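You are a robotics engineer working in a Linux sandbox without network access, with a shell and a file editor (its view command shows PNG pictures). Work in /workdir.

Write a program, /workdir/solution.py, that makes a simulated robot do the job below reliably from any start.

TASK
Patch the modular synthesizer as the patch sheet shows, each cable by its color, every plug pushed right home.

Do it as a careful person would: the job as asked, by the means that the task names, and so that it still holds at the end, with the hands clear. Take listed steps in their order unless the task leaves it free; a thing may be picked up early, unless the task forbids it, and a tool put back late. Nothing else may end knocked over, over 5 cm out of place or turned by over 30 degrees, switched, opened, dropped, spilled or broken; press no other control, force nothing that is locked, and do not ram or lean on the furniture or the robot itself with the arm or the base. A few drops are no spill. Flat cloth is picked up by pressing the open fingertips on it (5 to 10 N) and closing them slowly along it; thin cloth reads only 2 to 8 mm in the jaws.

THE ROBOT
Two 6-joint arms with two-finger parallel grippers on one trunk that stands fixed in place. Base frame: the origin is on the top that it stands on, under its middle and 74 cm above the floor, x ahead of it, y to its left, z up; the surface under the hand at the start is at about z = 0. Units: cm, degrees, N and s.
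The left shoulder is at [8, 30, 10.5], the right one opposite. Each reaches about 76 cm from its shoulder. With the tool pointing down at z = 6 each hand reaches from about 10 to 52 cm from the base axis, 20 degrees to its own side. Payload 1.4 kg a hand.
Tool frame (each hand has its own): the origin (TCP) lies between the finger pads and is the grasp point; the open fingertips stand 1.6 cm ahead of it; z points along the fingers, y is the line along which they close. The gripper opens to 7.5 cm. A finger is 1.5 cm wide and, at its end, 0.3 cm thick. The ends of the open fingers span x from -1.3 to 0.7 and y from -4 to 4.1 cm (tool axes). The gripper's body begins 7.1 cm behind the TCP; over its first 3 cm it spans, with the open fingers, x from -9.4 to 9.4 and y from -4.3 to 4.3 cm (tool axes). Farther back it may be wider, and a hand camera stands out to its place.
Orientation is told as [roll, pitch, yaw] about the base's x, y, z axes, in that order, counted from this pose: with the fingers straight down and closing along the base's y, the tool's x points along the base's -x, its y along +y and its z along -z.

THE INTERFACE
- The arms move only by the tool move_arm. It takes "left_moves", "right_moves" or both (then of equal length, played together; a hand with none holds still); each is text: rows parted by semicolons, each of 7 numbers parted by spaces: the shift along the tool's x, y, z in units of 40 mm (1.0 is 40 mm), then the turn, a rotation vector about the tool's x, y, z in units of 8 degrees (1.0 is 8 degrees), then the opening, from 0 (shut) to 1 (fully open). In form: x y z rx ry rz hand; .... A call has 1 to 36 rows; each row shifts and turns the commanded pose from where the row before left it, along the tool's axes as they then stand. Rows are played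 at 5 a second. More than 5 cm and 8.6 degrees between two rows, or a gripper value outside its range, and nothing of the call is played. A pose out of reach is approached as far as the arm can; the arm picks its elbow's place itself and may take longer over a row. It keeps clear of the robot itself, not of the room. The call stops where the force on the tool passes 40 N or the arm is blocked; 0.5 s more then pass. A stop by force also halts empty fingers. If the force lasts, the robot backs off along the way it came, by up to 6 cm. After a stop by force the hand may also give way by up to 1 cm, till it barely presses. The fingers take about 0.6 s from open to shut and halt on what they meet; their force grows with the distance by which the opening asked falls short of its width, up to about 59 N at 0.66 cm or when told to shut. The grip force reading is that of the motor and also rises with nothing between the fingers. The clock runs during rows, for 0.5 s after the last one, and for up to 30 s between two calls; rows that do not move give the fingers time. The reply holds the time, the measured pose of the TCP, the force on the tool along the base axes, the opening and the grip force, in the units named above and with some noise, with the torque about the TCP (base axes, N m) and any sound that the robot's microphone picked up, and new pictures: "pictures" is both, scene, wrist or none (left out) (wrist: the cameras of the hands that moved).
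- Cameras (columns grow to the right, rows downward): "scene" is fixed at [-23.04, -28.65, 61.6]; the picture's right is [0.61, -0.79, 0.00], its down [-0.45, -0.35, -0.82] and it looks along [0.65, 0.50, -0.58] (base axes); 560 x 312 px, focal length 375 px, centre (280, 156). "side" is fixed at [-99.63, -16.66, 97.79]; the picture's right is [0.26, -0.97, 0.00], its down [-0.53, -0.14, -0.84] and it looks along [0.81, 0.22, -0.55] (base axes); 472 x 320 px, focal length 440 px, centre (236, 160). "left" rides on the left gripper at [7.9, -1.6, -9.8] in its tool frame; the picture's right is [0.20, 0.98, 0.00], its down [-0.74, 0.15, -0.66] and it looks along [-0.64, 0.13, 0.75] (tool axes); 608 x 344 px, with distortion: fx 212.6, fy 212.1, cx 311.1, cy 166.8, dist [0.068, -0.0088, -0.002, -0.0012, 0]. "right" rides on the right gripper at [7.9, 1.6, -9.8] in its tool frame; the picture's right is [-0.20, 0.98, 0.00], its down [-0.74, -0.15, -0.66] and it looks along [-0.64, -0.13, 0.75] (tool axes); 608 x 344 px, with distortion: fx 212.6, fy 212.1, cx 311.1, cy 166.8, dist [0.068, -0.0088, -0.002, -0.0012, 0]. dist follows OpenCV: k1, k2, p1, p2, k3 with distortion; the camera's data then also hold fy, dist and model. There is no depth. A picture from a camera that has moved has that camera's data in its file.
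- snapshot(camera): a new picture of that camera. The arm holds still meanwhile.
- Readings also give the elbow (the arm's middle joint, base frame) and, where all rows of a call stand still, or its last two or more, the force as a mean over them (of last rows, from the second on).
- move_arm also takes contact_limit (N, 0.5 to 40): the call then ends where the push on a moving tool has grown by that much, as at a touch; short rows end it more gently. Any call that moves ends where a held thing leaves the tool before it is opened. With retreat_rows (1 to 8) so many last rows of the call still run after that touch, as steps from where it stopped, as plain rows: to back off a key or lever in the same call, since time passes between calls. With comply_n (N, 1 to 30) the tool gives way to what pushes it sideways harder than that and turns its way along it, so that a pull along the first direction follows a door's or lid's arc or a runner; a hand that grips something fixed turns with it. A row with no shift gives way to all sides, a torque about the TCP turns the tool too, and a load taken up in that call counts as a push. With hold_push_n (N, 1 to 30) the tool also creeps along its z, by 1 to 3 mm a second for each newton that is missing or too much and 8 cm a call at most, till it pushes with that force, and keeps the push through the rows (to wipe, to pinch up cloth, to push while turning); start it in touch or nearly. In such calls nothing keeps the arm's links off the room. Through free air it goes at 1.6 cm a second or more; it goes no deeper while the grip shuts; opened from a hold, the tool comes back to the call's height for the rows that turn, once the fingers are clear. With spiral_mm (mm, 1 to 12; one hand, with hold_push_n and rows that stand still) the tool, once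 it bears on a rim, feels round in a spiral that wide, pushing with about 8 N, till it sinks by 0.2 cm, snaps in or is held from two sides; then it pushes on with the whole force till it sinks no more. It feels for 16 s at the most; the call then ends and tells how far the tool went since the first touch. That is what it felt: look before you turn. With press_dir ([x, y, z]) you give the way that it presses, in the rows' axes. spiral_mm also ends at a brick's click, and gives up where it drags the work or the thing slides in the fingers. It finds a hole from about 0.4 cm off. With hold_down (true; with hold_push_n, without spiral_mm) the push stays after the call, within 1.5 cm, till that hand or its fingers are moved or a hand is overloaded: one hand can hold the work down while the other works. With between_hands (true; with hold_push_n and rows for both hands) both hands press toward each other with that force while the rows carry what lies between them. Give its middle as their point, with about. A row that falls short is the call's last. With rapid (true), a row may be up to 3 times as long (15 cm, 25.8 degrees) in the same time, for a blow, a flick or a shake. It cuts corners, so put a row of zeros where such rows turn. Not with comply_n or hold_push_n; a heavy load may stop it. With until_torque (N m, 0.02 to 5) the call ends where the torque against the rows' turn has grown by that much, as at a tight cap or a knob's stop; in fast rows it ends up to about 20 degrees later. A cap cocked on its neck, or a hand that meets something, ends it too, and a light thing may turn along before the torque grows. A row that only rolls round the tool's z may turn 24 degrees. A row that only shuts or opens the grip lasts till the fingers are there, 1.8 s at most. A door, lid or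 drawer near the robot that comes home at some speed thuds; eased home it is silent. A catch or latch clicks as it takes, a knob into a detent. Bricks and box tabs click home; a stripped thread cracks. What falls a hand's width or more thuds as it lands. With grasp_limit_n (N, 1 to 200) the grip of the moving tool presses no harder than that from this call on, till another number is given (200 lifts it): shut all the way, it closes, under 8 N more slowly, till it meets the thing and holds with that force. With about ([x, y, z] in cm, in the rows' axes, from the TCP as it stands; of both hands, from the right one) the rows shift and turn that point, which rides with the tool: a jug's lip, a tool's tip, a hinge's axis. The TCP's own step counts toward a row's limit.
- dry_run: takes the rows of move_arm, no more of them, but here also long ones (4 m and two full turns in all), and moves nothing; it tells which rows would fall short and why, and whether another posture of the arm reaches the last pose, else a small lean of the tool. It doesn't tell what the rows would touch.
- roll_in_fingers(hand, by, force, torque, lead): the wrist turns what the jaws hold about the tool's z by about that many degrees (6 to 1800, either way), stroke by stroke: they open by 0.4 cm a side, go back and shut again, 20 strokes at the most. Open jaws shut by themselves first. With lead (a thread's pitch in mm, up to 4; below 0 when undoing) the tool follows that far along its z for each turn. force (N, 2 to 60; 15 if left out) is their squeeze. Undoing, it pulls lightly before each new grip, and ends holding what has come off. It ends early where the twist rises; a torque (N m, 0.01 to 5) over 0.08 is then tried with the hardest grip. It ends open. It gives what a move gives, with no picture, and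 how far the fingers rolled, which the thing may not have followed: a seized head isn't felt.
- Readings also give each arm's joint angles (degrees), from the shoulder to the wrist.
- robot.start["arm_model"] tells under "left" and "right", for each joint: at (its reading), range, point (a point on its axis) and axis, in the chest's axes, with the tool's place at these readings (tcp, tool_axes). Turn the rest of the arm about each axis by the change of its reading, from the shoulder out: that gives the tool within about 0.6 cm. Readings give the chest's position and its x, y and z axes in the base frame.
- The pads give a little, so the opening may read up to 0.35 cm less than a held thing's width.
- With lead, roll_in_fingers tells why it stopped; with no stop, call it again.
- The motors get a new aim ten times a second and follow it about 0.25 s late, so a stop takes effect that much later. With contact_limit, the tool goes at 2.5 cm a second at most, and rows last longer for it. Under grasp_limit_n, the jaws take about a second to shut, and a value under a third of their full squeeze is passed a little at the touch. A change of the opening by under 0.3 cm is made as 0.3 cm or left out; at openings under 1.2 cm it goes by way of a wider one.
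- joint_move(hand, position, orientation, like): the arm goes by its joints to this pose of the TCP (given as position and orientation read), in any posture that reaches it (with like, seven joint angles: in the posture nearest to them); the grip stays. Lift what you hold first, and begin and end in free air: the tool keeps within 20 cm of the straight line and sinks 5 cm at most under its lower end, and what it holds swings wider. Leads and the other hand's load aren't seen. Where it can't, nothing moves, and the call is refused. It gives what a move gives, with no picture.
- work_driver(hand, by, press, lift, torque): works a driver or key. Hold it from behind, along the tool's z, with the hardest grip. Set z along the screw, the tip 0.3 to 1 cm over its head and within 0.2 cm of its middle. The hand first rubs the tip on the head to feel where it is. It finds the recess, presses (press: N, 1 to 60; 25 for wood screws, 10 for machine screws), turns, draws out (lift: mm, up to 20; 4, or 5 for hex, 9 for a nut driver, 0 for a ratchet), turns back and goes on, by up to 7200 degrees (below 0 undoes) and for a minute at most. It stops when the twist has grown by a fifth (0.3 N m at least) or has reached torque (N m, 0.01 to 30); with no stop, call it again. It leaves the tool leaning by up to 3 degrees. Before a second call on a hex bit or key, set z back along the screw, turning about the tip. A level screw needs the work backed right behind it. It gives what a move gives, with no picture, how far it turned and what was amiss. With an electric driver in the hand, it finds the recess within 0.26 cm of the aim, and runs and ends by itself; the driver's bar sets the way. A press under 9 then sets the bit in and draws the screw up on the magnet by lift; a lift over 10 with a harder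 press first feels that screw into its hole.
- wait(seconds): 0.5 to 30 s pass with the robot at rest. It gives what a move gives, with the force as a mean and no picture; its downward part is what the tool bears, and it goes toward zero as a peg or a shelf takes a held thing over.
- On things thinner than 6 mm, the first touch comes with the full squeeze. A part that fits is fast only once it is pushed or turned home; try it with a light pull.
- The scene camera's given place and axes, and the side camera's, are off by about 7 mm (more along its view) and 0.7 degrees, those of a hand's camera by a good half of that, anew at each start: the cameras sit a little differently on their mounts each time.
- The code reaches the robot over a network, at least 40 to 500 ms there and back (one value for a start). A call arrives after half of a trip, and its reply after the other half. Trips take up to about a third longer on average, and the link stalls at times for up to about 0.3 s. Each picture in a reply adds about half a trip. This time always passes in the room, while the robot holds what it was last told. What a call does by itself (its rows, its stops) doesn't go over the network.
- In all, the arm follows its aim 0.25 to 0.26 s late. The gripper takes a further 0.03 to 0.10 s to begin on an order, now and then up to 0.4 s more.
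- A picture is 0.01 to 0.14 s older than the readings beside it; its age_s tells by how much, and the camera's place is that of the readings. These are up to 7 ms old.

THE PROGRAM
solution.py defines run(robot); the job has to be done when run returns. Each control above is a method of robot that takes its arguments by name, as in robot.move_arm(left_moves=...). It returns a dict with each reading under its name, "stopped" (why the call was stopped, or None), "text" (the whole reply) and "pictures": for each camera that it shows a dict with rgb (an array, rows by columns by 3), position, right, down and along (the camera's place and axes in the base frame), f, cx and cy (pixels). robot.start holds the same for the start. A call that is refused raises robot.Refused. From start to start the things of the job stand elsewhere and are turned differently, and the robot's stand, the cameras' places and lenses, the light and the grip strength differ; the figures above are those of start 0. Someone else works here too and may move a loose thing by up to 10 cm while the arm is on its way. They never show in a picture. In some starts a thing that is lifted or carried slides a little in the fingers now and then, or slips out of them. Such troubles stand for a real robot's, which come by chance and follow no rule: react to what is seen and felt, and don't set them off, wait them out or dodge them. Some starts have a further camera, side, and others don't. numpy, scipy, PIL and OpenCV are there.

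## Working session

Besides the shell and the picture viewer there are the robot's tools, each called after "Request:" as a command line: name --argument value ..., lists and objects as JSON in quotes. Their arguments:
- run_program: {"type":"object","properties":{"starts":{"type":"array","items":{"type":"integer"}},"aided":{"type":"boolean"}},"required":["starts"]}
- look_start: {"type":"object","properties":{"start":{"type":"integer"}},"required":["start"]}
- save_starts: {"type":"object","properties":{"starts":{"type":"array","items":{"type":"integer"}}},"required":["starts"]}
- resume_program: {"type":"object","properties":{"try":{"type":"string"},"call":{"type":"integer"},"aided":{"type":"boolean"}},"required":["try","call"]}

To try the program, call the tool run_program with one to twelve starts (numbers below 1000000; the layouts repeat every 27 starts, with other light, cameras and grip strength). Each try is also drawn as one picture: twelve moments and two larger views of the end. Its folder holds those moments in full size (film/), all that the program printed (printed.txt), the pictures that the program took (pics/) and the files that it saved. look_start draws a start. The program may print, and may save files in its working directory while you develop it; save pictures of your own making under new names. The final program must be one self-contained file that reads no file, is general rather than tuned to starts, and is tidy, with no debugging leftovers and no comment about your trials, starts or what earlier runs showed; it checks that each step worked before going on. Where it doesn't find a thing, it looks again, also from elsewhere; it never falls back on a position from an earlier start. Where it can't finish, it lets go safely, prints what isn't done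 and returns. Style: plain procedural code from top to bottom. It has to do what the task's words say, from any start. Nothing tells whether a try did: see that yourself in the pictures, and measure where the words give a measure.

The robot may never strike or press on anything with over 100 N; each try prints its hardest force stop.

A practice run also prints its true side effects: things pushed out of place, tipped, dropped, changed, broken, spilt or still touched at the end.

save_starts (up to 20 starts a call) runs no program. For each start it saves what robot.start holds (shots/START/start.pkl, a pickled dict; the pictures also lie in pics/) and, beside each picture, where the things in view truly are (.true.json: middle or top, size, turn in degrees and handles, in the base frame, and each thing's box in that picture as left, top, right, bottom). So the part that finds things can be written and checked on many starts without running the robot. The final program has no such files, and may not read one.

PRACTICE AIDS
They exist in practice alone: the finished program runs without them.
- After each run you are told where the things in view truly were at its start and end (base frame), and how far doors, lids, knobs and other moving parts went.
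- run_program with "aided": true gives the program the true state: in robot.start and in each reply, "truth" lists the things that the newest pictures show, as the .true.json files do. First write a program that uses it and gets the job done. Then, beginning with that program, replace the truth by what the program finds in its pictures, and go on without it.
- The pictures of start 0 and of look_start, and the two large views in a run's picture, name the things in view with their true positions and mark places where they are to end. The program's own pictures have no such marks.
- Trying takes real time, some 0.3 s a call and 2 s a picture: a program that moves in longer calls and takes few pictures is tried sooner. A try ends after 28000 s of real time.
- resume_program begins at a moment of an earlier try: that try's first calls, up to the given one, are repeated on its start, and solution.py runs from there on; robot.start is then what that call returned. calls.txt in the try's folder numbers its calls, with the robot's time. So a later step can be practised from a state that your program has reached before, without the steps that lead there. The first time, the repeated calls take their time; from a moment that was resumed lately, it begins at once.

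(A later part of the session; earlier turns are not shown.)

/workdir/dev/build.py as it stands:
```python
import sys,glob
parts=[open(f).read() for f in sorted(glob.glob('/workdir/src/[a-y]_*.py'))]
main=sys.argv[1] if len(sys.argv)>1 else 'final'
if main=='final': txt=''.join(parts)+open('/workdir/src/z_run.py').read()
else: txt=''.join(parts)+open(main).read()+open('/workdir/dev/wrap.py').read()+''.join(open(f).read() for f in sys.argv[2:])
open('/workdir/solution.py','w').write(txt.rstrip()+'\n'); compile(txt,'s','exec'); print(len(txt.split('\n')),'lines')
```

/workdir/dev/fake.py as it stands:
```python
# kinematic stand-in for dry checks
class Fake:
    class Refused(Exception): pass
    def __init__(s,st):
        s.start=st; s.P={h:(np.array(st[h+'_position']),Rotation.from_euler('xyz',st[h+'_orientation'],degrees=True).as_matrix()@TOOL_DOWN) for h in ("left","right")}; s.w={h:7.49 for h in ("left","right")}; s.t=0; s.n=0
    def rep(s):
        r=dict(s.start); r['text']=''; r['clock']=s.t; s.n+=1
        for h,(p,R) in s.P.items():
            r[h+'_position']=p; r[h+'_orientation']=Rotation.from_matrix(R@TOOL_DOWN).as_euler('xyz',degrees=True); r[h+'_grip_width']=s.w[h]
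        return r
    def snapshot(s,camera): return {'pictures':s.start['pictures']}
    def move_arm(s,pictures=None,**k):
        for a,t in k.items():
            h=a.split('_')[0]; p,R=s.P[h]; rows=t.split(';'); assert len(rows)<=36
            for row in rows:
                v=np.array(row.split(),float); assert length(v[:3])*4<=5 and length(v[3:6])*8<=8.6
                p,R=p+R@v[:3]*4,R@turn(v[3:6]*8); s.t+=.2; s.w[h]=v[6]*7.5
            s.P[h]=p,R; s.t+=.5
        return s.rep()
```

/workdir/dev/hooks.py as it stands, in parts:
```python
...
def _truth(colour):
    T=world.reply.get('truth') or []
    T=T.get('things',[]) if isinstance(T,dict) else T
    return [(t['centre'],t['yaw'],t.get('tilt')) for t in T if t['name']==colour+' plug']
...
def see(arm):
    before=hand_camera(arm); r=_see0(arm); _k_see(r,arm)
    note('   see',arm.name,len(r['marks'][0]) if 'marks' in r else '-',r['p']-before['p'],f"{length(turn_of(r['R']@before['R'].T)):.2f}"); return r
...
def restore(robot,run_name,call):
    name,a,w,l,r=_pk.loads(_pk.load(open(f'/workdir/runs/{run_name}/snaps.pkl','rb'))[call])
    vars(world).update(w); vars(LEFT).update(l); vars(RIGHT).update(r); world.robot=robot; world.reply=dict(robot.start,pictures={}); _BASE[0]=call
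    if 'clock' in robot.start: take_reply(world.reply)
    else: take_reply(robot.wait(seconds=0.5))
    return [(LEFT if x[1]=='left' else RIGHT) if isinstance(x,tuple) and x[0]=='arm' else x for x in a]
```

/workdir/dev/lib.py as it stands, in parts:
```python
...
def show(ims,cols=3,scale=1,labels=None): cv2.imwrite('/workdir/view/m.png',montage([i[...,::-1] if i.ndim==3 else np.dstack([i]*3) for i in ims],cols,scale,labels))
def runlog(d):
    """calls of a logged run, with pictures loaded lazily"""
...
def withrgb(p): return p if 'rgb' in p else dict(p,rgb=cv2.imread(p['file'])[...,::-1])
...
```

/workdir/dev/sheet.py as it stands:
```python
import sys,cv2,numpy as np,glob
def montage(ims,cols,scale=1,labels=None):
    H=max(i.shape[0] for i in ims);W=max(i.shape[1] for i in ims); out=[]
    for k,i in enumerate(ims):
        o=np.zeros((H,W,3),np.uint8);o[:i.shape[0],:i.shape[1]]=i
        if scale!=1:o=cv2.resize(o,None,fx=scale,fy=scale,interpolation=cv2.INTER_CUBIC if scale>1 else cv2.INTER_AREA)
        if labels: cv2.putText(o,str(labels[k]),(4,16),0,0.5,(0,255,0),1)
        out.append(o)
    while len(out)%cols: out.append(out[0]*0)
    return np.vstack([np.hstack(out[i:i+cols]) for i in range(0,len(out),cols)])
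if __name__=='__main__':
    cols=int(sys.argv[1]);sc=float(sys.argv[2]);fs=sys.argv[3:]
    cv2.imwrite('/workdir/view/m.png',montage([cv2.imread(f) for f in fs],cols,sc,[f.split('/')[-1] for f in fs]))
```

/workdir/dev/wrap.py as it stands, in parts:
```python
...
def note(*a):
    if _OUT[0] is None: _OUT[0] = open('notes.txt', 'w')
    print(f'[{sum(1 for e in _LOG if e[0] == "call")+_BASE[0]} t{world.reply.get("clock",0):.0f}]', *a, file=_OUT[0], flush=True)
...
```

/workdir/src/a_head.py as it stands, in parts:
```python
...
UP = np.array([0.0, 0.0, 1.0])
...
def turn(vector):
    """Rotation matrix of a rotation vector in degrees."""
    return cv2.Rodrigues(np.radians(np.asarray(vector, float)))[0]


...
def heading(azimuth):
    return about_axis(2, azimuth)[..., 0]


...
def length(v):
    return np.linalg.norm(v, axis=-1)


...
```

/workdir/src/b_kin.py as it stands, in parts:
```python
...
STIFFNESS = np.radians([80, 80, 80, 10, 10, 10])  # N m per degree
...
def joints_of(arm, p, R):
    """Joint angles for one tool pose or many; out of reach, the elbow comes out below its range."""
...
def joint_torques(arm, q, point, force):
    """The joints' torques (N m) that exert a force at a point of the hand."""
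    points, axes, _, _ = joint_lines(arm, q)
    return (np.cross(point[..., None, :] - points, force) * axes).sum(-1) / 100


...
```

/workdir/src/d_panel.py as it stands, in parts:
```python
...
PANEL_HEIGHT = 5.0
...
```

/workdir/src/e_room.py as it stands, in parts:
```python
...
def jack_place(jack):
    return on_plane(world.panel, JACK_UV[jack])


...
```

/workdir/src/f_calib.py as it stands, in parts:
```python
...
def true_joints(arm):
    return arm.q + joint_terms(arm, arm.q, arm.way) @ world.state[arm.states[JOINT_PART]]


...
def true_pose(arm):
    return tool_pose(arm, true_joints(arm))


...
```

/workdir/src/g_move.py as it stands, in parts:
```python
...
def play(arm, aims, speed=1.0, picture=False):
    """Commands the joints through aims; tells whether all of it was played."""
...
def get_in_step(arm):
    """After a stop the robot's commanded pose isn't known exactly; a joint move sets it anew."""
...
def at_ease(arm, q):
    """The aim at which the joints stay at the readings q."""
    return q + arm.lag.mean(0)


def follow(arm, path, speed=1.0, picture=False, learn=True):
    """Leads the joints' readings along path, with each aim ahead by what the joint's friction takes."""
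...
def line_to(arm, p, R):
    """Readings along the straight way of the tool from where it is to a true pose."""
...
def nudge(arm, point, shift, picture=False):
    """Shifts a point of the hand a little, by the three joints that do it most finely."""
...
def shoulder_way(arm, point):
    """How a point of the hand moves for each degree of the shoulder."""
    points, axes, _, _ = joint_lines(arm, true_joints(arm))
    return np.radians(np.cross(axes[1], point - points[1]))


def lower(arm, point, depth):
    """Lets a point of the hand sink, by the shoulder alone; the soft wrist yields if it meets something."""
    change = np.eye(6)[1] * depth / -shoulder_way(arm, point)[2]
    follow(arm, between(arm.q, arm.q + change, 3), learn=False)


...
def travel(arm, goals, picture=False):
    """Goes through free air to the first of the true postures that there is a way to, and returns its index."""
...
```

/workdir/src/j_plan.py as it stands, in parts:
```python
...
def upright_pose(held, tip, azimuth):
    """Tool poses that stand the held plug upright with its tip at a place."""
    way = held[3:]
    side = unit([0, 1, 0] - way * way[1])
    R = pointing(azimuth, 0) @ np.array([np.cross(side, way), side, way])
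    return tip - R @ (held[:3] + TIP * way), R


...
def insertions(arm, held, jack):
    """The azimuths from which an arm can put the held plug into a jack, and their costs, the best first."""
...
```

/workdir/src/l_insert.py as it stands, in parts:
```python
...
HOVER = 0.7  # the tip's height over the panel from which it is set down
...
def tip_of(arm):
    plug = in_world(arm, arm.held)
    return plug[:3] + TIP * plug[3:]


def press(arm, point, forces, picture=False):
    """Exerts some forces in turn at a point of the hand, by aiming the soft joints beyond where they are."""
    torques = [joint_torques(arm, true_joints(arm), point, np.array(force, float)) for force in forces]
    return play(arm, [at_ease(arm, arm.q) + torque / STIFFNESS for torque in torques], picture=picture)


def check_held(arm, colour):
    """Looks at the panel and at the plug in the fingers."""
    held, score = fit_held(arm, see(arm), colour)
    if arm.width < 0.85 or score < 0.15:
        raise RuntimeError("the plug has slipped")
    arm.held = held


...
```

Request:
run_program --starts '[5]' --aided true

```text
start 5: the program ran to its end; ended at 140 s after 79 calls; force stops 0; side effects: md yellow b is still touched; picture: runs/024_start5/film.png
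truly, at the start (base frame, cm): yellow patch cable middle [31.2, 25.2, 0.3]; yellow plug middle [20.1, 22.3, 0.6], turned -58.0 degrees; yellow plug middle [22.1, 19.1, 0.6], turned -58.0 degrees; red patch cable middle [36.6, 43.5, 0.3]; red plug middle [25.3, 43.8, 0.6], turned -82.0 degrees; red plug middle [25.8, 40.0, 0.6], turned -82.0 degrees; green patch cable middle [46.0, 23.5, 0.3]; green plug middle [33.6, 24.9, 0.6], turned -95.0 degrees; green plug middle [33.3, 21.1, 0.6], turned -95.0 degrees; blue patch cable middle [52.5, -29.5, 0.3]; blue plug middle [41.4, -32.0, 0.6], turned -67.0 degrees; blue plug middle [42.9, -35.5, 0.6], turned -67.0 degrees; white patch cable middle [36.1, -17.3, 0.3]; white plug middle [25.7, -12.7, 0.6], turned -80.0 degrees; white plug middle [26.4, -16.4, 0.6], turned -80.0 degrees; modular synthesizer middle [49.9, 1.1, 3.2], turned -91.0 degrees
truly, at the end (base frame, cm): yellow patch cable middle [50.1, 18.0, 8.4]; yellow plug middle [37.8, 22.0, 1.3], turned 144.0 degrees; yellow plug middle [46.4, 18.1, 9.3], turned -118.0 degrees; red patch cable middle [36.6, 43.5, 0.3]; red plug middle [25.3, 43.8, 0.6], turned -82.0 degrees; red plug middle [25.8, 40.0, 0.6], turned -82.0 degrees; green patch cable middle [46.4, 23.1, 1.0]; green plug middle [35.1, 20.0, 1.1], turned -78.0 degrees; green plug middle [33.7, 21.1, 0.6], turned -92.0 degrees; blue patch cable middle [52.5, -29.5, 0.3]; blue plug middle [41.4, -32.0, 0.6], turned -67.0 degrees; blue plug middle [42.9, -35.5, 0.6], turned -67.0 degrees; white patch cable middle [36.1, -17.3, 0.3]; white plug middle [25.7, -12.7, 0.6], turned -80.0 degrees; white plug middle [26.4, -16.4, 0.6], turned -80.0 degrees; modular synthesizer middle [49.9, 1.1, 3.2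], turned -91.0 degrees
cpu 4 calls 79
```

```bash
cd /workdir; grep -E "EXP|   s |   F |   end|>>|take|fit_held|rror" runs/024_start5/notes.txt | cut -c1-200
```

```text
[4 t16] >> locate [yellow]
[12 t41] take [<left 57 c0.2 [20.45 19.65  0.92 -0.84 -0.55  0.01]> yellow [view+ view+]] -> None [ 0.04 -0.    1.23  0.82 -0.    0.57] 1.05
[12 t41] >> insert [left yellow [out 0]]
[13 t46] fit_held [left view+ yellow] -> [[-0.02 -0.06  1.31  0.8   0.    0.6 ] 0.50] tip [43.88 18.96  9.91] [([37.8, 22.0, 1.3], 144.0, 61), ([46.0, 18.3, 12.4], -117.0, 1)]
[18 t56] EXP across 0 down [-0.69  0.01 -0.01] ([37.8, 22.0, 1.3], 143.0, 61)
[19 t57]    s 0.0 [-0.69  0.01 -0.06] ([37.8, 22.0, 1.3], 143.0, 61)
[20 t58]    s 0.15 [-0.67  0.03 -0.07] ([37.8, 22.0, 1.3], 143.0, 61)
[21 t59]    s 0.3 [-0.49  0.04 -0.07] ([37.8, 22.0, 1.3], 143.0, 61)
[22 t60]    s 0.45 [-0.25 -0.01 -0.28] ([37.8, 22.0, 1.3], 143.0, 61)
[23 t61]    F 3 [-0.26 -0.08 -0.29] ([37.8, 22.0, 1.3], 143.0, 61)
[24 t63]    F 5 [-0.32 -0.13 -0.38] ([37.8, 22.0, 1.3], 143.0, 61)
[25 t64]    F 7 [-0.38 -0.16 -0.46] ([37.8, 22.0, 1.3], 143.0, 61)
[26 t65]    F 9 [-0.46 -0.21 -0.59] ([37.8, 22.0, 1.3], 143.0, 61)
[27 t66]    F 11 [-0.63 -0.2  -0.79] ([37.8, 22.0, 1.3], 142.0, 61)
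[28 t68]    end [-0.21  0.   -0.35] ([37.8, 22.0, 1.3], 142.0, 61)
[33 t77] EXP across 0.12 down [-0.69  0.11 -0.01] ([37.8, 22.0, 1.3], 144.0, 61)
[34 t78]    s 0.0 [-0.71  0.13 -0.08] ([37.8, 22.0, 1.3], 144.0, 61)
[35 t79]    s 0.15 [-0.6   0.13 -0.1 ] ([37.8, 22.0, 1.3], 144.0, 61)
[36 t80]    s 0.3 [-0.4   0.13 -0.08] ([37.8, 22.0, 1.3], 144.0, 61)
[37 t82]    s 0.45 [-0.2   0.01 -0.35] ([37.8, 22.0, 1.3], 144.0, 61)
[38 t83]    F 3 [-0.26 -0.04 -0.34] ([37.8, 22.0, 1.3], 144.0, 61)
[39 t84]    F 5 [-0.32 -0.08 -0.4 ] ([37.8, 22.0, 1.3], 144.0, 61)
[40 t85]    F 7 [-0.36 -0.07 -0.49] ([37.8, 22.0, 1.3], 144.0, 61)
[41 t87]    F 9 [-0.41 -0.13 -0.65] ([37.8, 22.0, 1.3], 144.0, 61)
[42 t88]    F 11 [-0.57 -0.18 -0.87] ([37.8, 22.0, 1.3], 144.0, 61)
[43 t89]    end [-0.19  0.02 -0.41] ([37.8, 22.0, 1.3], 144.0, 61)
[48 t99] EXP across -0.12 down [-0.65 -0.04 -0.04] ([37.8, 22.0, 1.3], 145.0, 61)
[49 t100]    s 0.0 [-0.59 -0.01 -0.12] ([37.8, 22.0, 1.3], 145.0, 61)
[50 t101]    s 0.15 [-0.38 -0.01 -0.12] ([37.8, 22.0, 1.3], 145.0, 61)
[51 t102]    s 0.3 [-0.18 -0.02 -0.12] ([37.8, 22.0, 1.3], 145.0, 61)
[52 t103]    s 0.45 [-0.13 -0.03 -0.12] ([37.8, 22.0, 1.3], 145.0, 61)
[53 t104]    s 0.6 [ 0.03 -0.   -0.13] ([37.8, 22.0, 1.3], 145.0, 61)
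[54 t105]    s 0.75 [ 0.21 -0.02 -0.13] ([37.8, 22.0, 1.3], 145.0, 61)
[55 t106]    s 0.9 [ 0.37  0.02 -0.14] ([37.8, 22.0, 1.3], 145.0, 61)
[56 t108]    s 1.05 [ 0.54  0.03 -0.14] ([37.8, 22.0, 1.3], 145.0, 61)
[57 t108]    s 1.2 [ 0.69  0.03 -0.14] ([37.8, 22.0, 1.3], 145.0, 61)
[58 t110]    F 3 [ 0.64 -0.   -0.12] ([37.8, 22.0, 1.3], 145.0, 61)
[59 t111]    F 5 [ 0.61 -0.02 -0.18] ([37.8, 22.0, 1.3], 145.0, 61)
[60 t112]    F 7 [ 0.56 -0.05 -0.24] ([37.8, 22.0, 1.3], 145.0, 61)
[61 t113]    F 9 [ 0.51 -0.06 -0.33] ([37.8, 22.0, 1.3], 145.0, 61)
[62 t115]    F 11 [ 0.37 -0.11 -0.46] ([37.8, 22.0, 1.3], 145.0, 61)
[63 t116]    end [ 0.7  -0.14  0.01] ([37.8, 22.0, 1.3], 145.0, 61)
[67 t125] EXP across 0.24 down [-0.59  0.22 -0.02] ([37.8, 22.0, 1.3], 144.0, 61)
[68 t126]    s 0.0 [-0.59  0.21 -0.07] ([37.8, 22.0, 1.3], 144.0, 61)
[69 t127]    s 0.15 [-0.34  0.26 -0.09] ([37.8, 22.0, 1.3], 144.0, 61)
[70 t128]    s 0.3 [-0.15  0.21 -0.09] ([37.8, 22.0, 1.3], 144.0, 61)
[71 t129]    s 0.45 [-0.07  0.22 -0.18] ([37.8, 22.0, 1.3], 144.0, 61)
[72 t130]    s 0.6 [ 0.06  0.12 -0.32] ([37.8, 22.0, 1.3], 144.0, 61)
[73 t131]    F 3 [ 0.01  0.06 -0.32] ([37.8, 22.0, 1.3], 144.0, 61)
[74 t132]    F 5 [-0.02  0.04 -0.38] ([37.8, 22.0, 1.3], 144.0, 61)
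[75 t133]    F 7 [-0.11  0.02 -0.44] ([37.8, 22.0, 1.3], 144.0, 61)
[76 t134]    F 9 [-0.2  -0.01 -0.56] ([37.8, 22.0, 1.3], 143.0, 61)
[77 t136]    F 11 [-0.34 -0.04 -0.76] ([37.8, 22.0, 1.3], 143.0, 61)
[78 t137]    end [ 0.05  0.02 -0.34] ([37.8, 22.0, 1.3], 143.0, 61)
```

```bash
cd /workdir && cut -c1-170 runs/009_start5/printed.txt | tail -32; echo; cut -c1-170 runs/020_start5/printed.txt | tail -22; cd dev; python3 - <<'E'
from lib import *
L=runlog('024'); n=0; ims=[]
for e in L:
    if e[0]=='call':
        n+=1
        for k,p in e[3].get('pictures',{}).items():
            if n in (13,14,28,43,63,78):
                print(n,[(t['centre'],t['yaw'],t['tilt']) for t in e[3]['truth'] if t['name']=='yellow plug'])
                ims.append(withrgb(p)['rgb'][90:260,190:400])
show(ims,3,2.5)
E
```

```text
([([25.7, -12.7, 0.6], -80.0, 90), ([26.3, -16.2, 0.6], -77.0, 90)], [])
([([41.8, -8.8, 2.0], -70.0, 41), ([45.0, -4.4, 11.8], -82.0, 6)], []) [-0.06  0.08  0.42  0.18 -0.01 -0.15]
([([41.8, -8.8, 2.0], -67.0, 41), ([45.7, -4.6, 8.7], -81.0, 5)], []) [-0.12 -0.41  0.76 -0.59 -0.39 -0.78]
([([41.8, -8.8, 2.0], -67.0, 41), ([45.6, -4.8, 8.3], -81.0, 5)], []) [-0.12 -0.54  0.8  -0.37 -0.34 -0.62]
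([([41.8, -8.8, 2.0], -67.0, 41), ([45.7, -4.6, 8.4], -81.0, 5)], []) [-0.3  -0.46  0.87 -1.11 -0.73 -1.11]
dz 0.3 ([([41.8, -8.8, 2.0], -67.0, 41), ([45.7, -4.6, 8.3], -81.0, 5)], []) [ 0.    0.02 -0.18] [-0.6, -0.8, 1.8]
dz 0.6 ([([41.8, -8.8, 2.0], -67.0, 41), ([45.7, -4.6, 7.9], -81.0, 5)], []) [-0.09 -0.07 -0.55] [0.4, -0.7, 2.3]
dz 0.9 ([([41.8, -8.8, 2.0], -65.0, 41), ([45.7, -4.6, 7.6], -81.0, 5)], []) [ 0.   -0.02 -0.88] [0.2, 0.5, 2.0]
dz 1.2 ([([41.8, -8.8, 2.0], -65.0, 41), ([45.8, -4.6, 7.4], -81.0, 5)], []) [ 0.05 -0.01 -1.06] [-0.3, -1.4, 2.0]
F 3 ([([41.8, -8.8, 2.0], -65.0, 41), ([45.8, -4.6, 7.4], -81.0, 5)], []) [ 0.   -0.04 -1.1 ] [-0.4  -0.38  0.93] [-2.7, 0.1, 8.2] None
F 6 ([([41.8, -8.8, 2.0], -65.0, 41), ([45.8, -4.6, 7.4], -81.0, 5)], []) [ 0.   -0.07 -1.18] [-0.5  -0.4   0.96] [-2.2, -1.0, 10.9] None
F 10 ([([41.8, -8.8, 2.0], -65.0, 41), ([45.8, -4.6, 7.4], -81.0, 5)], []) [-0.01 -0.12 -1.3 ] [-0.44 -0.7   0.95] [-4.4, -1.4, 15.3] None
F 15 ([([41.8, -8.8, 2.0], -63.0, 41), ([45.7, -4.5, 6.9], -82.0, 6)], []) [-0.19 -0.23 -2.04] [-1.    0.    1.27] [-2.9, -0.6, 16.9] None
F 20 ([([41.8, -8.8, 2.0], -63.0, 41), ([45.7, -4.5, 6.9], -82.0, 6)], ['stops so far: 1', 'stopped in row 4 (right hand): the arm was blocked; the commanded pose is now 
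F 25 ([([41.8, -8.8, 2.0], -63.0, 41), ([45.7, -4.5, 6.9], -82.0, 6)], ['stops so far: 1']) [-0.03 -0.06 -1.72] [-0.22 -0.75  1.  ] [-2.2, -1.4, 5.1] None
F 30 ([([41.8, -8.8, 2.0], -63.0, 41), ([45.7, -4.5, 6.9], -82.0, 6)], ['stops so far: 1']) [-0.13 -0.14 -1.89] [-1.06  0.3   1.08] [-5.2, -2.8, 10.1] None
F 15 ([([41.8, -8.8, 2.0], -63.0, 41), ([45.7, -4.5, 6.9], -82.0, 5)], ['stops so far: 1']) [ 0.02  0.03 -1.52] [-0.07 -0.73  0.96] [-1.3, 1.5, 0.8] None
F 0 ([([42.0, -9.0, 2.3], -107.0, 28), ([48.0, -3.3, 20.5], -82.0, 20)], ['stops so far: 1']) [ 2.28  1.3  11.47] [ 14.54 -21.64  -0.74] [0.9, -0.8, -2.3] None
([([42.1, -9.0, 2.3], -110.0, 28), ([48.3, -2.4, 20.5], -126.0, 44)], ['stops so far: 1'])
([([42.3, -6.4, 1.7], -91.0, 50), ([43.6, -9.1, 5.9], -60.0, 76)], ['stops so far: 1'])

180 10 z 1.66 tilt 10.9 tip z 0.19 [-5.6, -2.8, 23.3] [0.05, 0.51, 0.12]
180 20 z 1.82 tilt 21.6 tip z 0.43 [-6.1, -4.0, 22.2] [0.05, 0.5, 0.1]
180 26 z 1.87 tilt 28.2 tip z 0.55 [-6.8, -5.0, 19.2] [0.07, 0.41, 0.13]
180 30 z 1.9 tilt 32.6 tip z 0.64 [-7.8, -4.9, 18.6] [0.12, 0.44, 0.12]
180 34 z 1.9 tilt 36.9 tip z 0.7 [-7.1, -4.6, 18.8] [0.08, 0.37, 0.17]
180 38 z 1.97 tilt 39.0 tip z 0.8 [-2.8, -0.5, 22.8] [-1.23, 1.7, 0.34]
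180 42 z 2.42 tilt 41.5 tip z 1.3 [-1.4, -0.2, 27.7] [-2.06, 2.47, 0.34]
180 46 z 3.18 tilt 46.8 tip z 2.15 [-1.9, -2.5, 28.1] [-2.07, 2.58, 0.5]
0 30 z 1.55 tilt 30.4 tip z 0.26 [1.2, 3.4, 24.4] [0.31, 0.28, -0.15]
0 42 z 1.54 tilt 43.0 tip z 0.44 [1.8, 5.7, 20.4] [0.2, 0.25, -0.2]
0 46 z 1.52 tilt 47.6 tip z 0.51 [0.8, 5.8, 19.0] [0.14, 0.15, -0.19]
0 50 z 1.52 tilt 51.8 tip z 0.59 [0.7, 5.9, 16.9] [0.09, 0.16, -0.16]
UNREACHABLE [-15.1  22.  105.   78.1  49.5 121.6]
['right hand out of reach, approached as far as the arm can: row 1 (row 1: joint 6 at its end (1 is at the shoulder); short by 0.1 cm and 3.0 degrees)']
UNREACHABLE [-15.1  29.4 111.6  64.1  49.5 121.6]
0 54 z 1.53 tilt 52.4 tip z 0.61 [1.2, 4.7, 17.2] [0.13, 0.16, -0.14]
UNREACHABLE [-15.1  22.  105.   78.1  49.5 121.6]
13 [([37.8, 22.0, 1.3], 144.0, 61), ([46.0, 18.3, 12.4], -117.0, 1)]
14 [([37.8, 22.0, 1.3], 144.0, 61), ([45.7, 18.1, 8.1], -118.0, 2)]
28 [([37.8, 22.0, 1.3], 142.0, 61), ([46.0, 18.2, 7.1], -117.0, 3)]
43 [([37.8, 22.0, 1.3], 144.0, 61), ([46.1, 18.2, 7.1], -118.0, 4)]
63 [([37.8, 22.0, 1.3], 145.0, 61), ([46.8, 17.8, 7.5], -118.0, 8)]
78 [([37.8, 22.0, 1.3], 143.0, 61), ([46.2, 18.2, 7.2], -118.0, 9)]
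```

View /workdir/view/m.png

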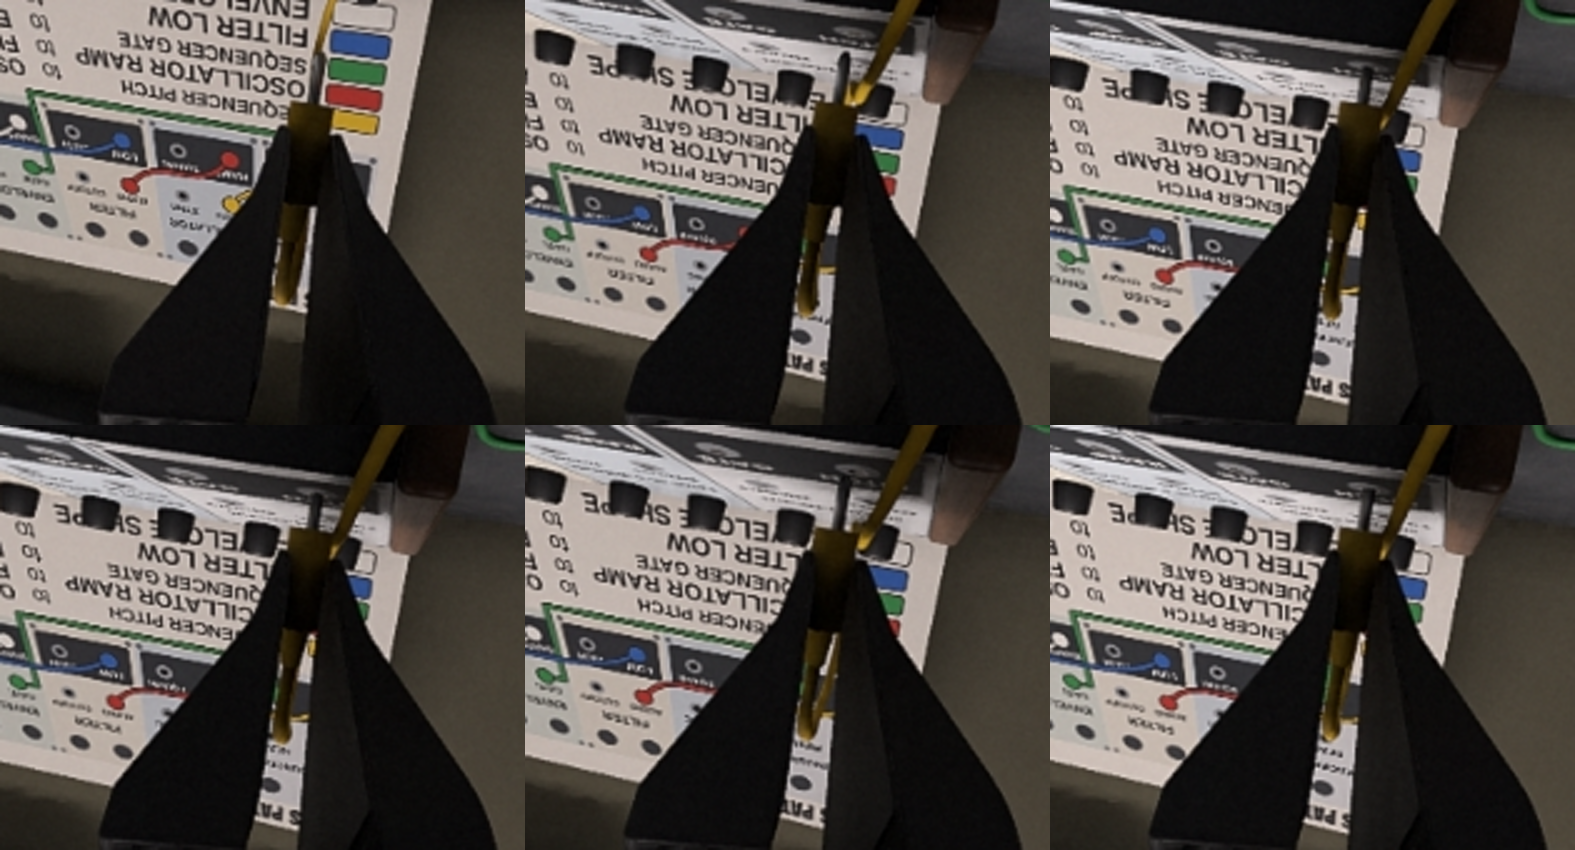

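```bash
cd /workdir && for r in 010 011 012 013 014 015 016 017; do echo == $r; grep -E "^F|^\(|^dz" runs/${r}_start5/printed.txt | cut -c1-120 | head -24; done
```

```text
== 010
F 14 [0, 0, 0] ([45.7, -4.5, 6.9], -82.0, 6, ['stops so far: 1', 'stopped in row 3 (right hand): the arm was blocked; th
== 011
== 012
F 11 [0, 0, 0] ([45.7, -4.5, 6.9], -81.0, 6, []) [0.04 0.06 0.12] [ 0.26 -0.45  0.16] [1.4, 2.4, 9.1] None
F 11 [0, 0, 0] ([45.7, -4.5, 6.9], -81.0, 6, []) [0.04 0.06 0.11] [ 0.11 -0.49  0.3 ] [-0.6, 1.9, 10.3] None
F 11 [4, 0, 0] ([45.7, -4.6, 6.8], -80.0, 5, []) [ 0.05 -0.01  0.06] [ 2.11 -0.89  1.09] [-0.1, 2.1, 11.1] None
F 11 [0, 4, 0] ([45.7, -4.5, 6.8], -82.0, 5, ['stops so far: 1', 'stopped in row 3 (right hand): the arm was blocked; th
== 013
F 8 [0, 0, 0] ([45.7, -4.5, 6.9], -81.0, 6, []) [0.12 0.13 0.25] [ 0.57 -0.69  0.09] [0.6, 2.3, 7.5] None
F 5 [4, 0, 0] ([45.7, -4.6, 6.8], -80.0, 5, []) [0.14 0.07 0.28] [ 2.6  -0.8   0.95] [1.6, 2.5, 4.1] None
F 5 [7, 0, 0] ([45.7, -4.7, 6.8], -80.0, 5, []) [ 0.15 -0.05  0.25] [ 4.86 -0.9   1.34] [1.1, 2.6, 4.6] None
F 8 [7, 0, 0] ([45.7, -4.7, 6.8], -80.0, 5, []) [ 0.14 -0.08  0.18] [ 4.9  -0.79  1.43] [0.6, 2.4, 6.6] None
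F 8 [7, 3, 0] ([45.7, -4.7, 6.8], -80.0, 6, []) [ 0.12 -0.13  0.17] [4.98 0.55 2.01] [-3.8, -0.9, 8.1] None
F 8 [7, -3, 0] ([45.6, -4.8, 6.8], -80.0, 5, []) [-0.08 -0.08  0.11] [ 6.76 -2.43  2.04] [-0.5, 0.8, 9.3] None
F 8 [7, 0, 0] ([45.6, -4.7, 6.8], -80.0, 5, []) [-0.02 -0.19  0.08] [ 6.33 -1.47  1.69] [0.5, 0.8, 4.4] None
F 11 [7, 0, 0] ([45.6, -4.7, 6.8], -80.0, 5, ['stops so far: 1', 'stopped in row 2 (right hand): the arm was blocked; th
== 014
([45.6, -4.5, 6.9], -81.0, 4, [])
([45.6, -4.5, 6.9], -69.0, 4, [])
F 4 [0, 0, 0] ([45.6, -4.5, 6.9], -69.0, 4, []) [ 0.   -0.07  0.  ] [-0.13  0.05 -0.03] [2.5, 3.4, 4.5] None
F 8 [0, 0, 0] ([45.6, -4.5, 6.9], -69.0, 4, []) [ 0.   -0.07  0.  ] [-0.09 -0.04 -0.03] [3.7, 1.9, 5.4] None
F 12 [0, 0, 0] ([45.6, -4.5, 6.9], -69.0, 4, []) [ 0.   -0.07  0.  ] [-0.09 -0.04 -0.03] [4.1, 1.9, 4.0] None
F 16 [0, 0, 0] ([45.6, -4.5, 6.9], -69.0, 4, []) [ 0.   -0.07  0.  ] [-0.09 -0.04 -0.03] [3.7, 2.4, 3.4] None
F 20 [0, 0, 0] ([45.6, -4.5, 6.9], -69.0, 4, []) [ 0.   -0.07 -0.01] [-0.09 -0.04 -0.03] [2.7, 2.2, 4.2] None
F 24 [0, 0, 0] ([45.6, -4.5, 6.9], -69.0, 4, []) [ 0.   -0.07 -0.01] [-0.09 -0.04  0.07] [2.6, 1.8, 2.8] None
F 20 [4, 0, 0] ([45.6, -4.6, 6.8], -68.0, 2, []) [ 0.   -0.32 -0.04] [ 2.15 -1.19  0.07] [5.3, 3.8, 3.7] None
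F 20 [0, 4, 0] ([45.7, -4.5, 6.8], -69.0, 6, []) [ 0.27 -0.1   0.07] [-0.13  2.49  0.18] [-7.5, -4.4, -7.0] None
F 20 [-4, 0, 0] ([45.6, -4.4, 6.8], -69.0, 5, []) [-0.03  0.17  0.07] [-2.87  0.81  0.56] [4.6, 1.6, 2.5] None
F 20 [0, -4, 0] ([45.4, -4.5, 6.8], -69.0, 2, []) [-0.36 -0.06 -0.04] [-0.24 -3.58  0.39] [6.1, 4.2, 4.2] None
F 20 [0, 0, 0] ([45.5, -4.5, 6.8], -69.0, 2, []) [-0.1  -0.12 -0.02] [-0.66 -2.11  0.21] [-5.7, -3.1, -5.8] None
F 27 [0, 0, 0] ([45.5, -4.5, 6.8], -69.0, 2, []) [-0.08 -0.12 -0.05] [-0.93 -1.57  0.21] [-5.3, -3.6, 1.5] None
F 0 [0, 0, 0] ([46.9, -3.4, 13.7], -69.0, 10, []) [1.07 0.67 6.62] [  6.   -11.2    0.04] [0.5, 0.8, -1.3] None
([42.7, -4.9, 2.4], -40.0, 20, [])
== 015
([45.6, -4.5, 6.9], -81.0, 4, [])
([45.6, -4.5, 6.9], -70.0, 4, [])
F 4 [0, 0, 0] ([45.6, -4.5, 6.9], -70.0, 4, []) [-0.02 -0.06  0.  ] [-0.09 -0.04  0.07] [2.7, 1.5, 5.6] None
F 8 [0, 0, 0] ([45.6, -4.5, 6.8], -70.0, 3, []) [-0.02 -0.16 -0.09] [-0.09 -0.04  0.07] [4.0, 1.7, 11.7] None
F 12 [0, 0, 0] ([45.6, -4.5, 6.8], -70.0, 3, []) [-0.07 -0.11 -0.2 ] [-0.26 -0.12  0.21] [2.9, 2.4, 13.5] None
F 16 [0, 0, 0] ([45.6, -4.5, 6.7], -70.0, 3, []) [-0.06 -0.16 -0.33] [-0.3  -0.03  0.21] [-1.0, 0.4, 14.0] None
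F 20 [0, 0, 0] ([45.6, -4.5, 6.6], -70.0, 3, []) [-0.14 -0.15 -0.48] [-0.47  0.11  0.18] [1.1, 0.6, 20.7] None
F 24 [0, 0, 0] ([45.6, -4.5, 6.2], -70.0, 2, ['heard: snap']) [-0.2  -0.28 -0.96] [-0.69  0.34  0.15] [-0.7, -1.0, 19.7]
F 20 [4, 0, 0] ([45.5, -4.6, 6.2], -70.0, 1, []) [-0.24 -0.44 -1.07] [ 1.59 -0.25  0.54] [0.8, 2.0, 20.8] None
F 20 [0, 4, 0] ([45.6, -4.6, 6.2], -70.0, 2, []) [-0.02 -0.26 -0.86] [-0.58  3.26  0.55] [-5.6, -3.5, 17.7] None
F 20 [-4, 0, 0] ([45.5, -4.5, 6.2], -70.0, 2, []) [-0.23  0.03 -0.87] [-2.81  1.19  1.  ] [0.6, -0.8, 19.8] None
F 20 [0, -4, 0] ([45.4, -4.6, 6.2], -71.0, 2, []) [-0.57 -0.21 -1.17] [-0.28 -2.91  0.88] [2.6, 1.1, 21.0] None
F 20 [0, 0, 0] ([45.5, -4.5, 6.2], -71.0, 2, []) [-0.23 -0.21 -1.  ] [-1.07 -1.29  0.7 ] [-4.5, -2.9, 17.3] None
F 27 [0, 0, 0] ([45.5, -4.5, 6.2], -71.0, 2, []) [-0.37 -0.32 -1.46] [-1.72 -0.16  0.69] [-3.6, -2.0, 23.4] None
F 0 [0, 0, 0] ([45.5, -4.5, 6.2], -71.0, 2, []) [-0.11 -0.13 -0.75] [-0.64 -1.3   0.53] [-1.7, -0.5, 1.9] None
([45.5, -4.5, 6.2], -71.0, 2, [])
== 016
F 0 [5, -6, 0] ([45.4, -4.6, 6.9], -70.0, 3, []) [-0.32 -0.4  -0.18] [ 3.94 -5.89 -0.17] [4.0, 3.2, 3.7] None
F 2 [3, -4, 0] ([45.4, -4.6, 6.9], -70.0, 3, []) [-0.33 -0.32 -0.17] [ 3.37 -5.27  0.02] [-4.8, -2.5, 0.7] None
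F 4 [3, -4, 0] ([45.4, -4.6, 6.9], -70.0, 3, []) [-0.34 -0.32 -0.19] [ 3.16 -5.04  0.08] [-4.3, -1.3, -0.8] None
F 6 [3, -4, 0] ([45.4, -4.6, 6.9], -70.0, 3, []) [-0.3  -0.37 -0.24] [ 3.12 -4.95  0.08] [-3.4, -2.1, 1.1] None
F 8 [3, -4, 0] ([45.4, -4.6, 6.8], -70.0, 3, []) [-0.35 -0.34 -0.28] [ 3.05 -4.98  0.25] [-2.4, -1.7, 4.4] None
F 10 [3, -4, 0] ([45.4, -4.6, 6.8], -70.0, 2, []) [-0.32 -0.4  -0.34] [ 2.88 -4.84  0.21] [-3.8, -2.2, 6.1] None
F 12 [3, -4, 0] ([45.4, -4.6, 6.8], -70.0, 2, []) [-0.34 -0.41 -0.39] [ 2.83 -4.75  0.21] [-0.6, -0.1, 9.2] None
F 14 [3, -4, 0] ([45.4, -4.6, 6.7], -70.0, 2, []) [-0.35 -0.44 -0.51] [ 2.66 -4.61  0.17] [-3.7, -2.0, 10.6] None
F 16 [3, -4, 0] ([45.4, -4.6, 6.7], -70.0, 2, []) [-0.35 -0.47 -0.54] [ 2.62 -4.51  0.17] [-1.2, -0.9, 13.2] None
F 18 [3, -4, 0] ([45.4, -4.6, 6.6], -70.0, 2, []) [-0.38 -0.48 -0.61] [ 2.58 -4.42  0.27] [-0.7, 0.2, 15.8] None
F 20 [3, -4, 0] ([45.4, -4.6, 6.5], -70.0, 2, []) [-0.42 -0.47 -0.71] [ 2.41 -4.28  0.24] [0.2, -0.4, 17.5] None
F 22 [3, -4, 0] ([45.4, -4.6, 6.2], -70.0, 2, ['heard: snap']) [-0.45 -0.51 -1.14] [ 2.04 -3.9   0.27] [-0.3, -0.1, 20.0
F 0 [3, -4, 0] ([45.5, -4.6, 6.2], -70.0, 2, []) [-0.25 -0.27 -0.83] [ 2.92 -4.49  0.28] [2.6, 1.7, 2.8] None
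F -3 [3, -4, 0] ([45.5, -4.6, 6.2], -70.0, 2, []) [-0.2  -0.29 -0.78] [ 3.04 -4.54  0.21] [-1.1, 0.2, -3.9] None
F -6 [3, -4, 0] ([45.5, -4.6, 6.2], -70.0, 2, []) [-0.18 -0.28 -0.74] [ 3.17 -4.59  0.25] [1.2, 0.6, -6.0] None
F -9 [3, -4, 0] ([45.5, -4.6, 6.2], -70.0, 2, []) [-0.17 -0.24 -0.69] [ 3.21 -4.68  0.25] [1.5, 1.2, -8.8] None
F -12 [3, -4, 0] ([45.5, -4.6, 6.2], -70.0, 2, []) [-0.16 -0.23 -0.66] [ 3.34 -4.73  0.29] [-1.2, -0.8, -13.7] None
F -15 [3, -4, 0] ([45.5, -4.6, 6.2], -70.0, 2, []) [-0.15 -0.2  -0.61] [ 3.47 -4.78  0.32] [0.7, 0.2, -14.3] None
F -18 [3, -4, 0] ([45.5, -4.6, 6.2], -70.0, 2, []) [-0.15 -0.15 -0.53] [ 3.51 -4.88  0.32] [0.4, -0.6, -15.3] None
== 017
```

```bash
cd /workdir && cat > dev/x4.py <<'E'
def T(): return max(_truth('yellow'),key=lambda t:t[0][2])
def run(robot):
    arm,colour,jack=restore(robot,'024_start5',12)
    place = jack_place(jack)
    azimuths = insertions(arm, arm.held, jack)[0]
    azimuth = azimuths[travel(arm, joints_of(arm, *upright_pose(arm.held, place + UP * 4.5, azimuths)), picture=True)]
    check_held(arm, colour)
    d,e=heading(azimuth),heading(azimuth+90)
    def hover(target):
        follow(arm, line_to(arm, *upright_pose(arm.held, target + UP * HOVER, azimuth)), speed=0.3,picture=True); see(arm)
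        for k in range(4):
            tip = tip_of(arm); fall = shoulder_way(arm, tip); miss = target + fall * HOVER / fall[2] - tip
            if length((miss - fall * miss[2] / fall[2])) > 0.06 or abs(miss[2]) > 0.3: nudge(arm, tip, miss)
    def rel(): t=tip_of(arm)-place; return np.array([t@d,t@e,t[2]])
    for k in range(4):
        hover(place-0.7*d+0.1*e)
        lower(arm, tip_of(arm), tip_of(arm)[2] - PANEL_HEIGHT + 0.4); note('EXP',k,'down',rel(),T())
        t0=tip_of(arm); p0,R0=true_pose(arm); q0=arm.q.copy(); qt=true_joints(arm)
        q1=joints_of(arm,p0+d,R0)-qt; way=np.sign(q1)*(np.abs(q1)>0.15)
        lag=np.where(way>0,arm.lag[1],np.where(way<0,arm.lag[0],arm.lag.mean(0)))
        for s in np.arange(0,1.3,0.15):
            F=-2.5*UP+1.0*d
            play(arm,[q0+q1*s+lag+joint_torques(arm,qt,t0,F)/STIFFNESS])
            if rel()[2]<-0.25: break
        note('   s',round(s,2),rel(),T())
        t0=tip_of(arm); p0,R0=true_pose(arm); q0=arm.q.copy(); qt=true_joints(arm); base=at_ease(arm,q0)
        def aim(F): return joint_torques(arm,qt,t0,F)/STIFFNESS
        if k==0:
            for a in (1.5,3,4.5):
                for n,v in (('+d',d),('+e',e),('-d',-d),('-e',-e)):
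                    play(arm,[base+aim(-4*UP+a*v)]*2); note('   F',a,n,rel(),T())
        if k==1:
            q1=joints_of(arm,p0-UP,R0)-qt; way=np.sign(q1)*(np.abs(q1)>0.15)
            lag=np.where(way>0,arm.lag[1],np.where(way<0,arm.lag[0],arm.lag.mean(0)))
            for f in (2,4,6,8,10):
                play(arm,[q0+q1*.6+lag+aim(-f*UP)]*2); note('   F',f,rel(),T())
        if k==2:
            for a in (3,6):
              for n,v in (('+d',d),('+e',e),('-d',-d),('-e',-e)):
                Q=turn(a*v); q1=joints_of(arm,t0+Q@(p0-t0),Q@R0)-qt
                play(arm,[base+q1+aim(-4*UP)]*2); note('   F rock',a,n,rel(),T())
        if k==3:
            for f in (4,6,8,9,10,11,12,13):
                play(arm,[base+aim(-f*UP+0.2*f*d)]*2); note('   F fwd',f,rel(),T())
        press(arm,tip_of(arm),[(0,0,0)],picture=True); see(arm); note('   end',rel(),T()); get_in_step(arm)
        p,R=true_pose(arm); follow(arm,line_to(arm,p+UP*2,R),speed=.3,learn=False)
E
python3 dev/build.py dev/x4.py dev/hooks.py; head -c 600 runs/024_start5/calls.txt | cut -c1-100
```

```text
1449 lines
1 4.0 s move_arm
2 6.8 s move_arm
3 10.9 s move_arm
4 15.6 s move_arm
5 19.3 s move_arm
6 24.0 s move_arm
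7 30.1 s move_arm
8 32.6 s move_arm
9 34.9 s move_arm
10 36.9 s move_arm
11 38.2 s move_arm
12 40.6 s move_arm
13 46.2 s move_arm
14 48.9 s move_arm
15 50.8 s move_arm
16 52.4 s move_arm
17 54.0 s move_arm
18 56.0 s move_arm
19 57.0 s move_arm
20 58.1 s move_arm
21 59.1 s move_arm
22 60.2 s move_arm
23 61.4 s move_arm
24 62.6 s move_arm
25 63.8 s move_arm
26 65.0 s move_arm
27 66.2 s move_arm
28 67.7 s move_arm
29 70.0 s move_arm
30 71.9 s move_arm
31 73.8 s move_arm
32 75.3 s move_arm
33 
```

Request:
resume_program --try "024_start5" --call 12 --aided true

```text
start 5: the program ran to its end; ended at 163 s after 86 calls; force stops 0; side effects: md yellow b is still touched; picture: runs/025_start5/film.png
truly, at the start (base frame, cm): yellow patch cable middle [31.2, 25.2, 0.3]; yellow plug middle [20.1, 22.3, 0.6], turned -58.0 degrees; yellow plug middle [22.1, 19.1, 0.6], turned -58.0 degrees; red patch cable middle [36.6, 43.5, 0.3]; red plug middle [25.3, 43.8, 0.6], turned -82.0 degrees; red plug middle [25.8, 40.0, 0.6], turned -82.0 degrees; green patch cable middle [46.0, 23.5, 0.3]; green plug middle [33.6, 24.9, 0.6], turned -95.0 degrees; green plug middle [33.3, 21.1, 0.6], turned -95.0 degrees; blue patch cable middle [52.5, -29.5, 0.3]; blue plug middle [41.4, -32.0, 0.6], turned -67.0 degrees; blue plug middle [42.9, -35.5, 0.6], turned -67.0 degrees; white patch cable middle [36.1, -17.3, 0.3]; white plug middle [25.7, -12.7, 0.6], turned -80.0 degrees; white plug middle [26.4, -16.4, 0.6], turned -80.0 degrees; modular synthesizer middle [49.9, 1.1, 3.2], turned -91.0 degrees
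truly, at the end (base frame, cm): yellow patch cable middle [50.1, 18.0, 8.3]; yellow plug middle [37.8, 21.9, 1.3], turned 135.0 degrees; yellow plug middle [45.5, 18.5, 9.6], turned -115.0 degrees; red patch cable middle [36.6, 43.5, 0.3]; red plug middle [25.3, 43.8, 0.6], turned -82.0 degrees; red plug middle [25.8, 40.0, 0.6], turned -82.0 degrees; green patch cable middle [46.4, 23.1, 1.0]; green plug middle [35.1, 20.0, 1.1], turned -77.0 degrees; green plug middle [33.7, 21.1, 0.6], turned -92.0 degrees; blue patch cable middle [52.5, -29.5, 0.3]; blue plug middle [41.4, -32.0, 0.6], turned -67.0 degrees; blue plug middle [42.9, -35.5, 0.6], turned -67.0 degrees; white patch cable middle [36.1, -17.3, 0.3]; white plug middle [25.7, -12.7, 0.6], turned -80.0 degrees; white plug middle [26.4, -16.4, 0.6], turned -80.0 degrees; modular synthesizer middle [49.9, 1.1, 3.2], turned -91.0 degrees
cpu 2 calls 86
```

```bash
cd /workdir && grep -E "EXP|   s |   F |   end|>>|take|STOP|rror" runs/025_start5/notes.txt | cut -c1-200
```

```text
[18 t56] EXP 0 down [-0.65  0.11 -0.02] ([45.8, 18.5, 7.6], -117.0, 2)
[27 t66]    s 1.2 [ 0.31  0.05 -0.21] ([46.5, 18.1, 7.4], -117.0, 13)
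[28 t67]    F 1.5 +d [ 0.25  0.03 -0.2 ] ([46.5, 18.1, 7.4], -117.0, 13)
[29 t68]    F 1.5 +e [ 0.17  0.17 -0.27] ([46.5, 18.1, 7.4], -117.0, 13)
[30 t69]    F 1.5 -d [ 0.02 -0.05 -0.38] ([46.4, 18.1, 7.3], -117.0, 14)
[31 t70]    F 1.5 -e [ 0.07 -0.32 -0.34] ([46.4, 18.1, 7.3], -117.0, 13)
[32 t72]    F 3 +d [ 0.12 -0.06 -0.33] ([46.4, 18.1, 7.3], -117.0, 13)
[33 t73]    F 3 +e [ 0.02  0.14 -0.39] ([46.4, 18.1, 7.3], -117.0, 13)
[34 t74]    F 3 -d [-0.02 -0.1  -0.45] ([46.4, 18.1, 7.3], -117.0, 13)
[35 t75]    F 3 -e [ 0.07 -0.43 -0.35] ([46.4, 18.1, 7.3], -117.0, 13)
[36 t77]    F 4.5 +d [ 0.14 -0.03 -0.28] ([46.4, 18.1, 7.3], -117.0, 13)
[37 t78]    F 4.5 +e [-0.01  0.22 -0.39] ([46.4, 18.1, 7.3], -117.0, 13)
[38 t79]    F 4.5 -d [-0.08 -0.12 -0.51] ([46.4, 18.1, 7.3], -117.0, 13)
[39 t81]    F 4.5 -e [ 0.06 -0.51 -0.39] ([46.4, 18.1, 7.3], -117.0, 12)
[40 t82]    end [ 0.13  0.01 -0.23] ([46.4, 18.1, 7.3], -117.0, 12)
[43 t88] EXP 1 down [-0.69  0.15 -0.08] ([45.6, 18.5, 7.5], -117.0, 12)
[50 t96]    s 0.9 [ 0.18  0.11 -0.36] ([46.4, 18.1, 7.3], -117.0, 14)
[51 t97]    F 2 [ 0.28  0.01 -0.52] ([46.5, 18.0, 7.3], -116.0, 15)
[52 t98]    F 4 [ 0.27 -0.05 -0.6 ] ([46.5, 18.0, 7.2], -116.0, 16)
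[53 t99]    F 6 [ 0.21 -0.01 -0.7 ] ([46.5, 18.0, 7.2], -116.0, 16)
[54 t100]    F 8 [ 0.21 -0.04 -0.8 ] ([46.5, 18.0, 7.2], -116.0, 16)
[55 t102]    F 10 [ 0.15 -0.1  -0.9 ] ([46.5, 18.0, 7.2], -116.0, 17)
[56 t103]    end [ 0.43 -0.   -0.35] ([46.6, 18.0, 7.2], -116.0, 17)
[63 t116] EXP 2 down [-0.74  0.12 -0.12] ([45.5, 18.5, 7.4], -115.0, 18)
[71 t124]    s 1.05 [ 0.27  0.12 -0.26] ([46.5, 18.3, 7.4], -115.0, 19)
[72 t126]    F rock 3 +d [ 0.2   0.05 -0.27] ([46.5, 18.2, 7.4], -115.0, 19)
[73 t127]    F rock 3 +e [ 0.03  0.21 -0.33] ([46.4, 18.2, 7.4], -115.0, 22)
[74 t128]    F rock 3 -d [-0.01  0.19 -0.25] ([46.4, 18.3, 7.4], -116.0, 21)
[75 t129]    F rock 3 -e [ 0.02 -0.01 -0.23] ([46.3, 18.3, 7.4], -116.0, 18)
[76 t131]    F rock 6 +d [-0.01 -0.06 -0.33] ([46.2, 18.0, 7.4], -115.0, 19)
[77 t132]    F rock 6 +e [-0.04  0.14 -0.36] ([46.4, 18.1, 7.3], -116.0, 25)
[78 t133]    F rock 6 -d [-0.07  0.11 -0.24] ([46.4, 18.4, 7.4], -116.0, 22)
[79 t135]    F rock 6 -e [ 0.09 -0.07 -0.22] ([46.2, 18.3, 7.5], -115.0, 17)
[80 t136]    end [ 0.16  0.15 -0.07] ([46.2, 18.3, 7.5], -115.0, 17)
[87 t149] EXP 3 down [-0.79  0.09 -0.2 ] ([45.4, 18.5, 7.4], -115.0, 22)
[88 t150]    s 0.0 [-0.77  0.09 -0.27] ([45.4, 18.5, 7.4], -115.0, 22)
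[89 t151]    F fwd 4 [-0.83  0.08 -0.28] ([45.4, 18.5, 7.4], -115.0, 22)
[90 t152]    F fwd 6 [-0.89  0.08 -0.32] ([45.4, 18.5, 7.4], -115.0, 22)
[91 t154]    F fwd 8 [-0.93  0.04 -0.43] ([45.4, 18.5, 7.4], -115.0, 22)
[92 t155]    F fwd 9 [-0.95 -0.03 -0.44] ([45.4, 18.5, 7.4], -115.0, 22)
[93 t156]    F fwd 10 [-0.97  0.01 -0.48] ([45.4, 18.5, 7.4], -115.0, 22)
[94 t157]    F fwd 11 [-0.97 -0.04 -0.48] ([45.4, 18.5, 7.4], -115.0, 22)
[95 t158]    F fwd 12 [-1.   -0.01 -0.49] ([45.4, 18.5, 7.4], -115.0, 22)
[96 t160]    F fwd 13 [-1.04 -0.02 -0.57] ([45.4, 18.5, 7.4], -115.0, 22)
[97 t161]    end [-0.77  0.13 -0.14] ([45.4, 18.5, 7.4], -115.0, 22)
```

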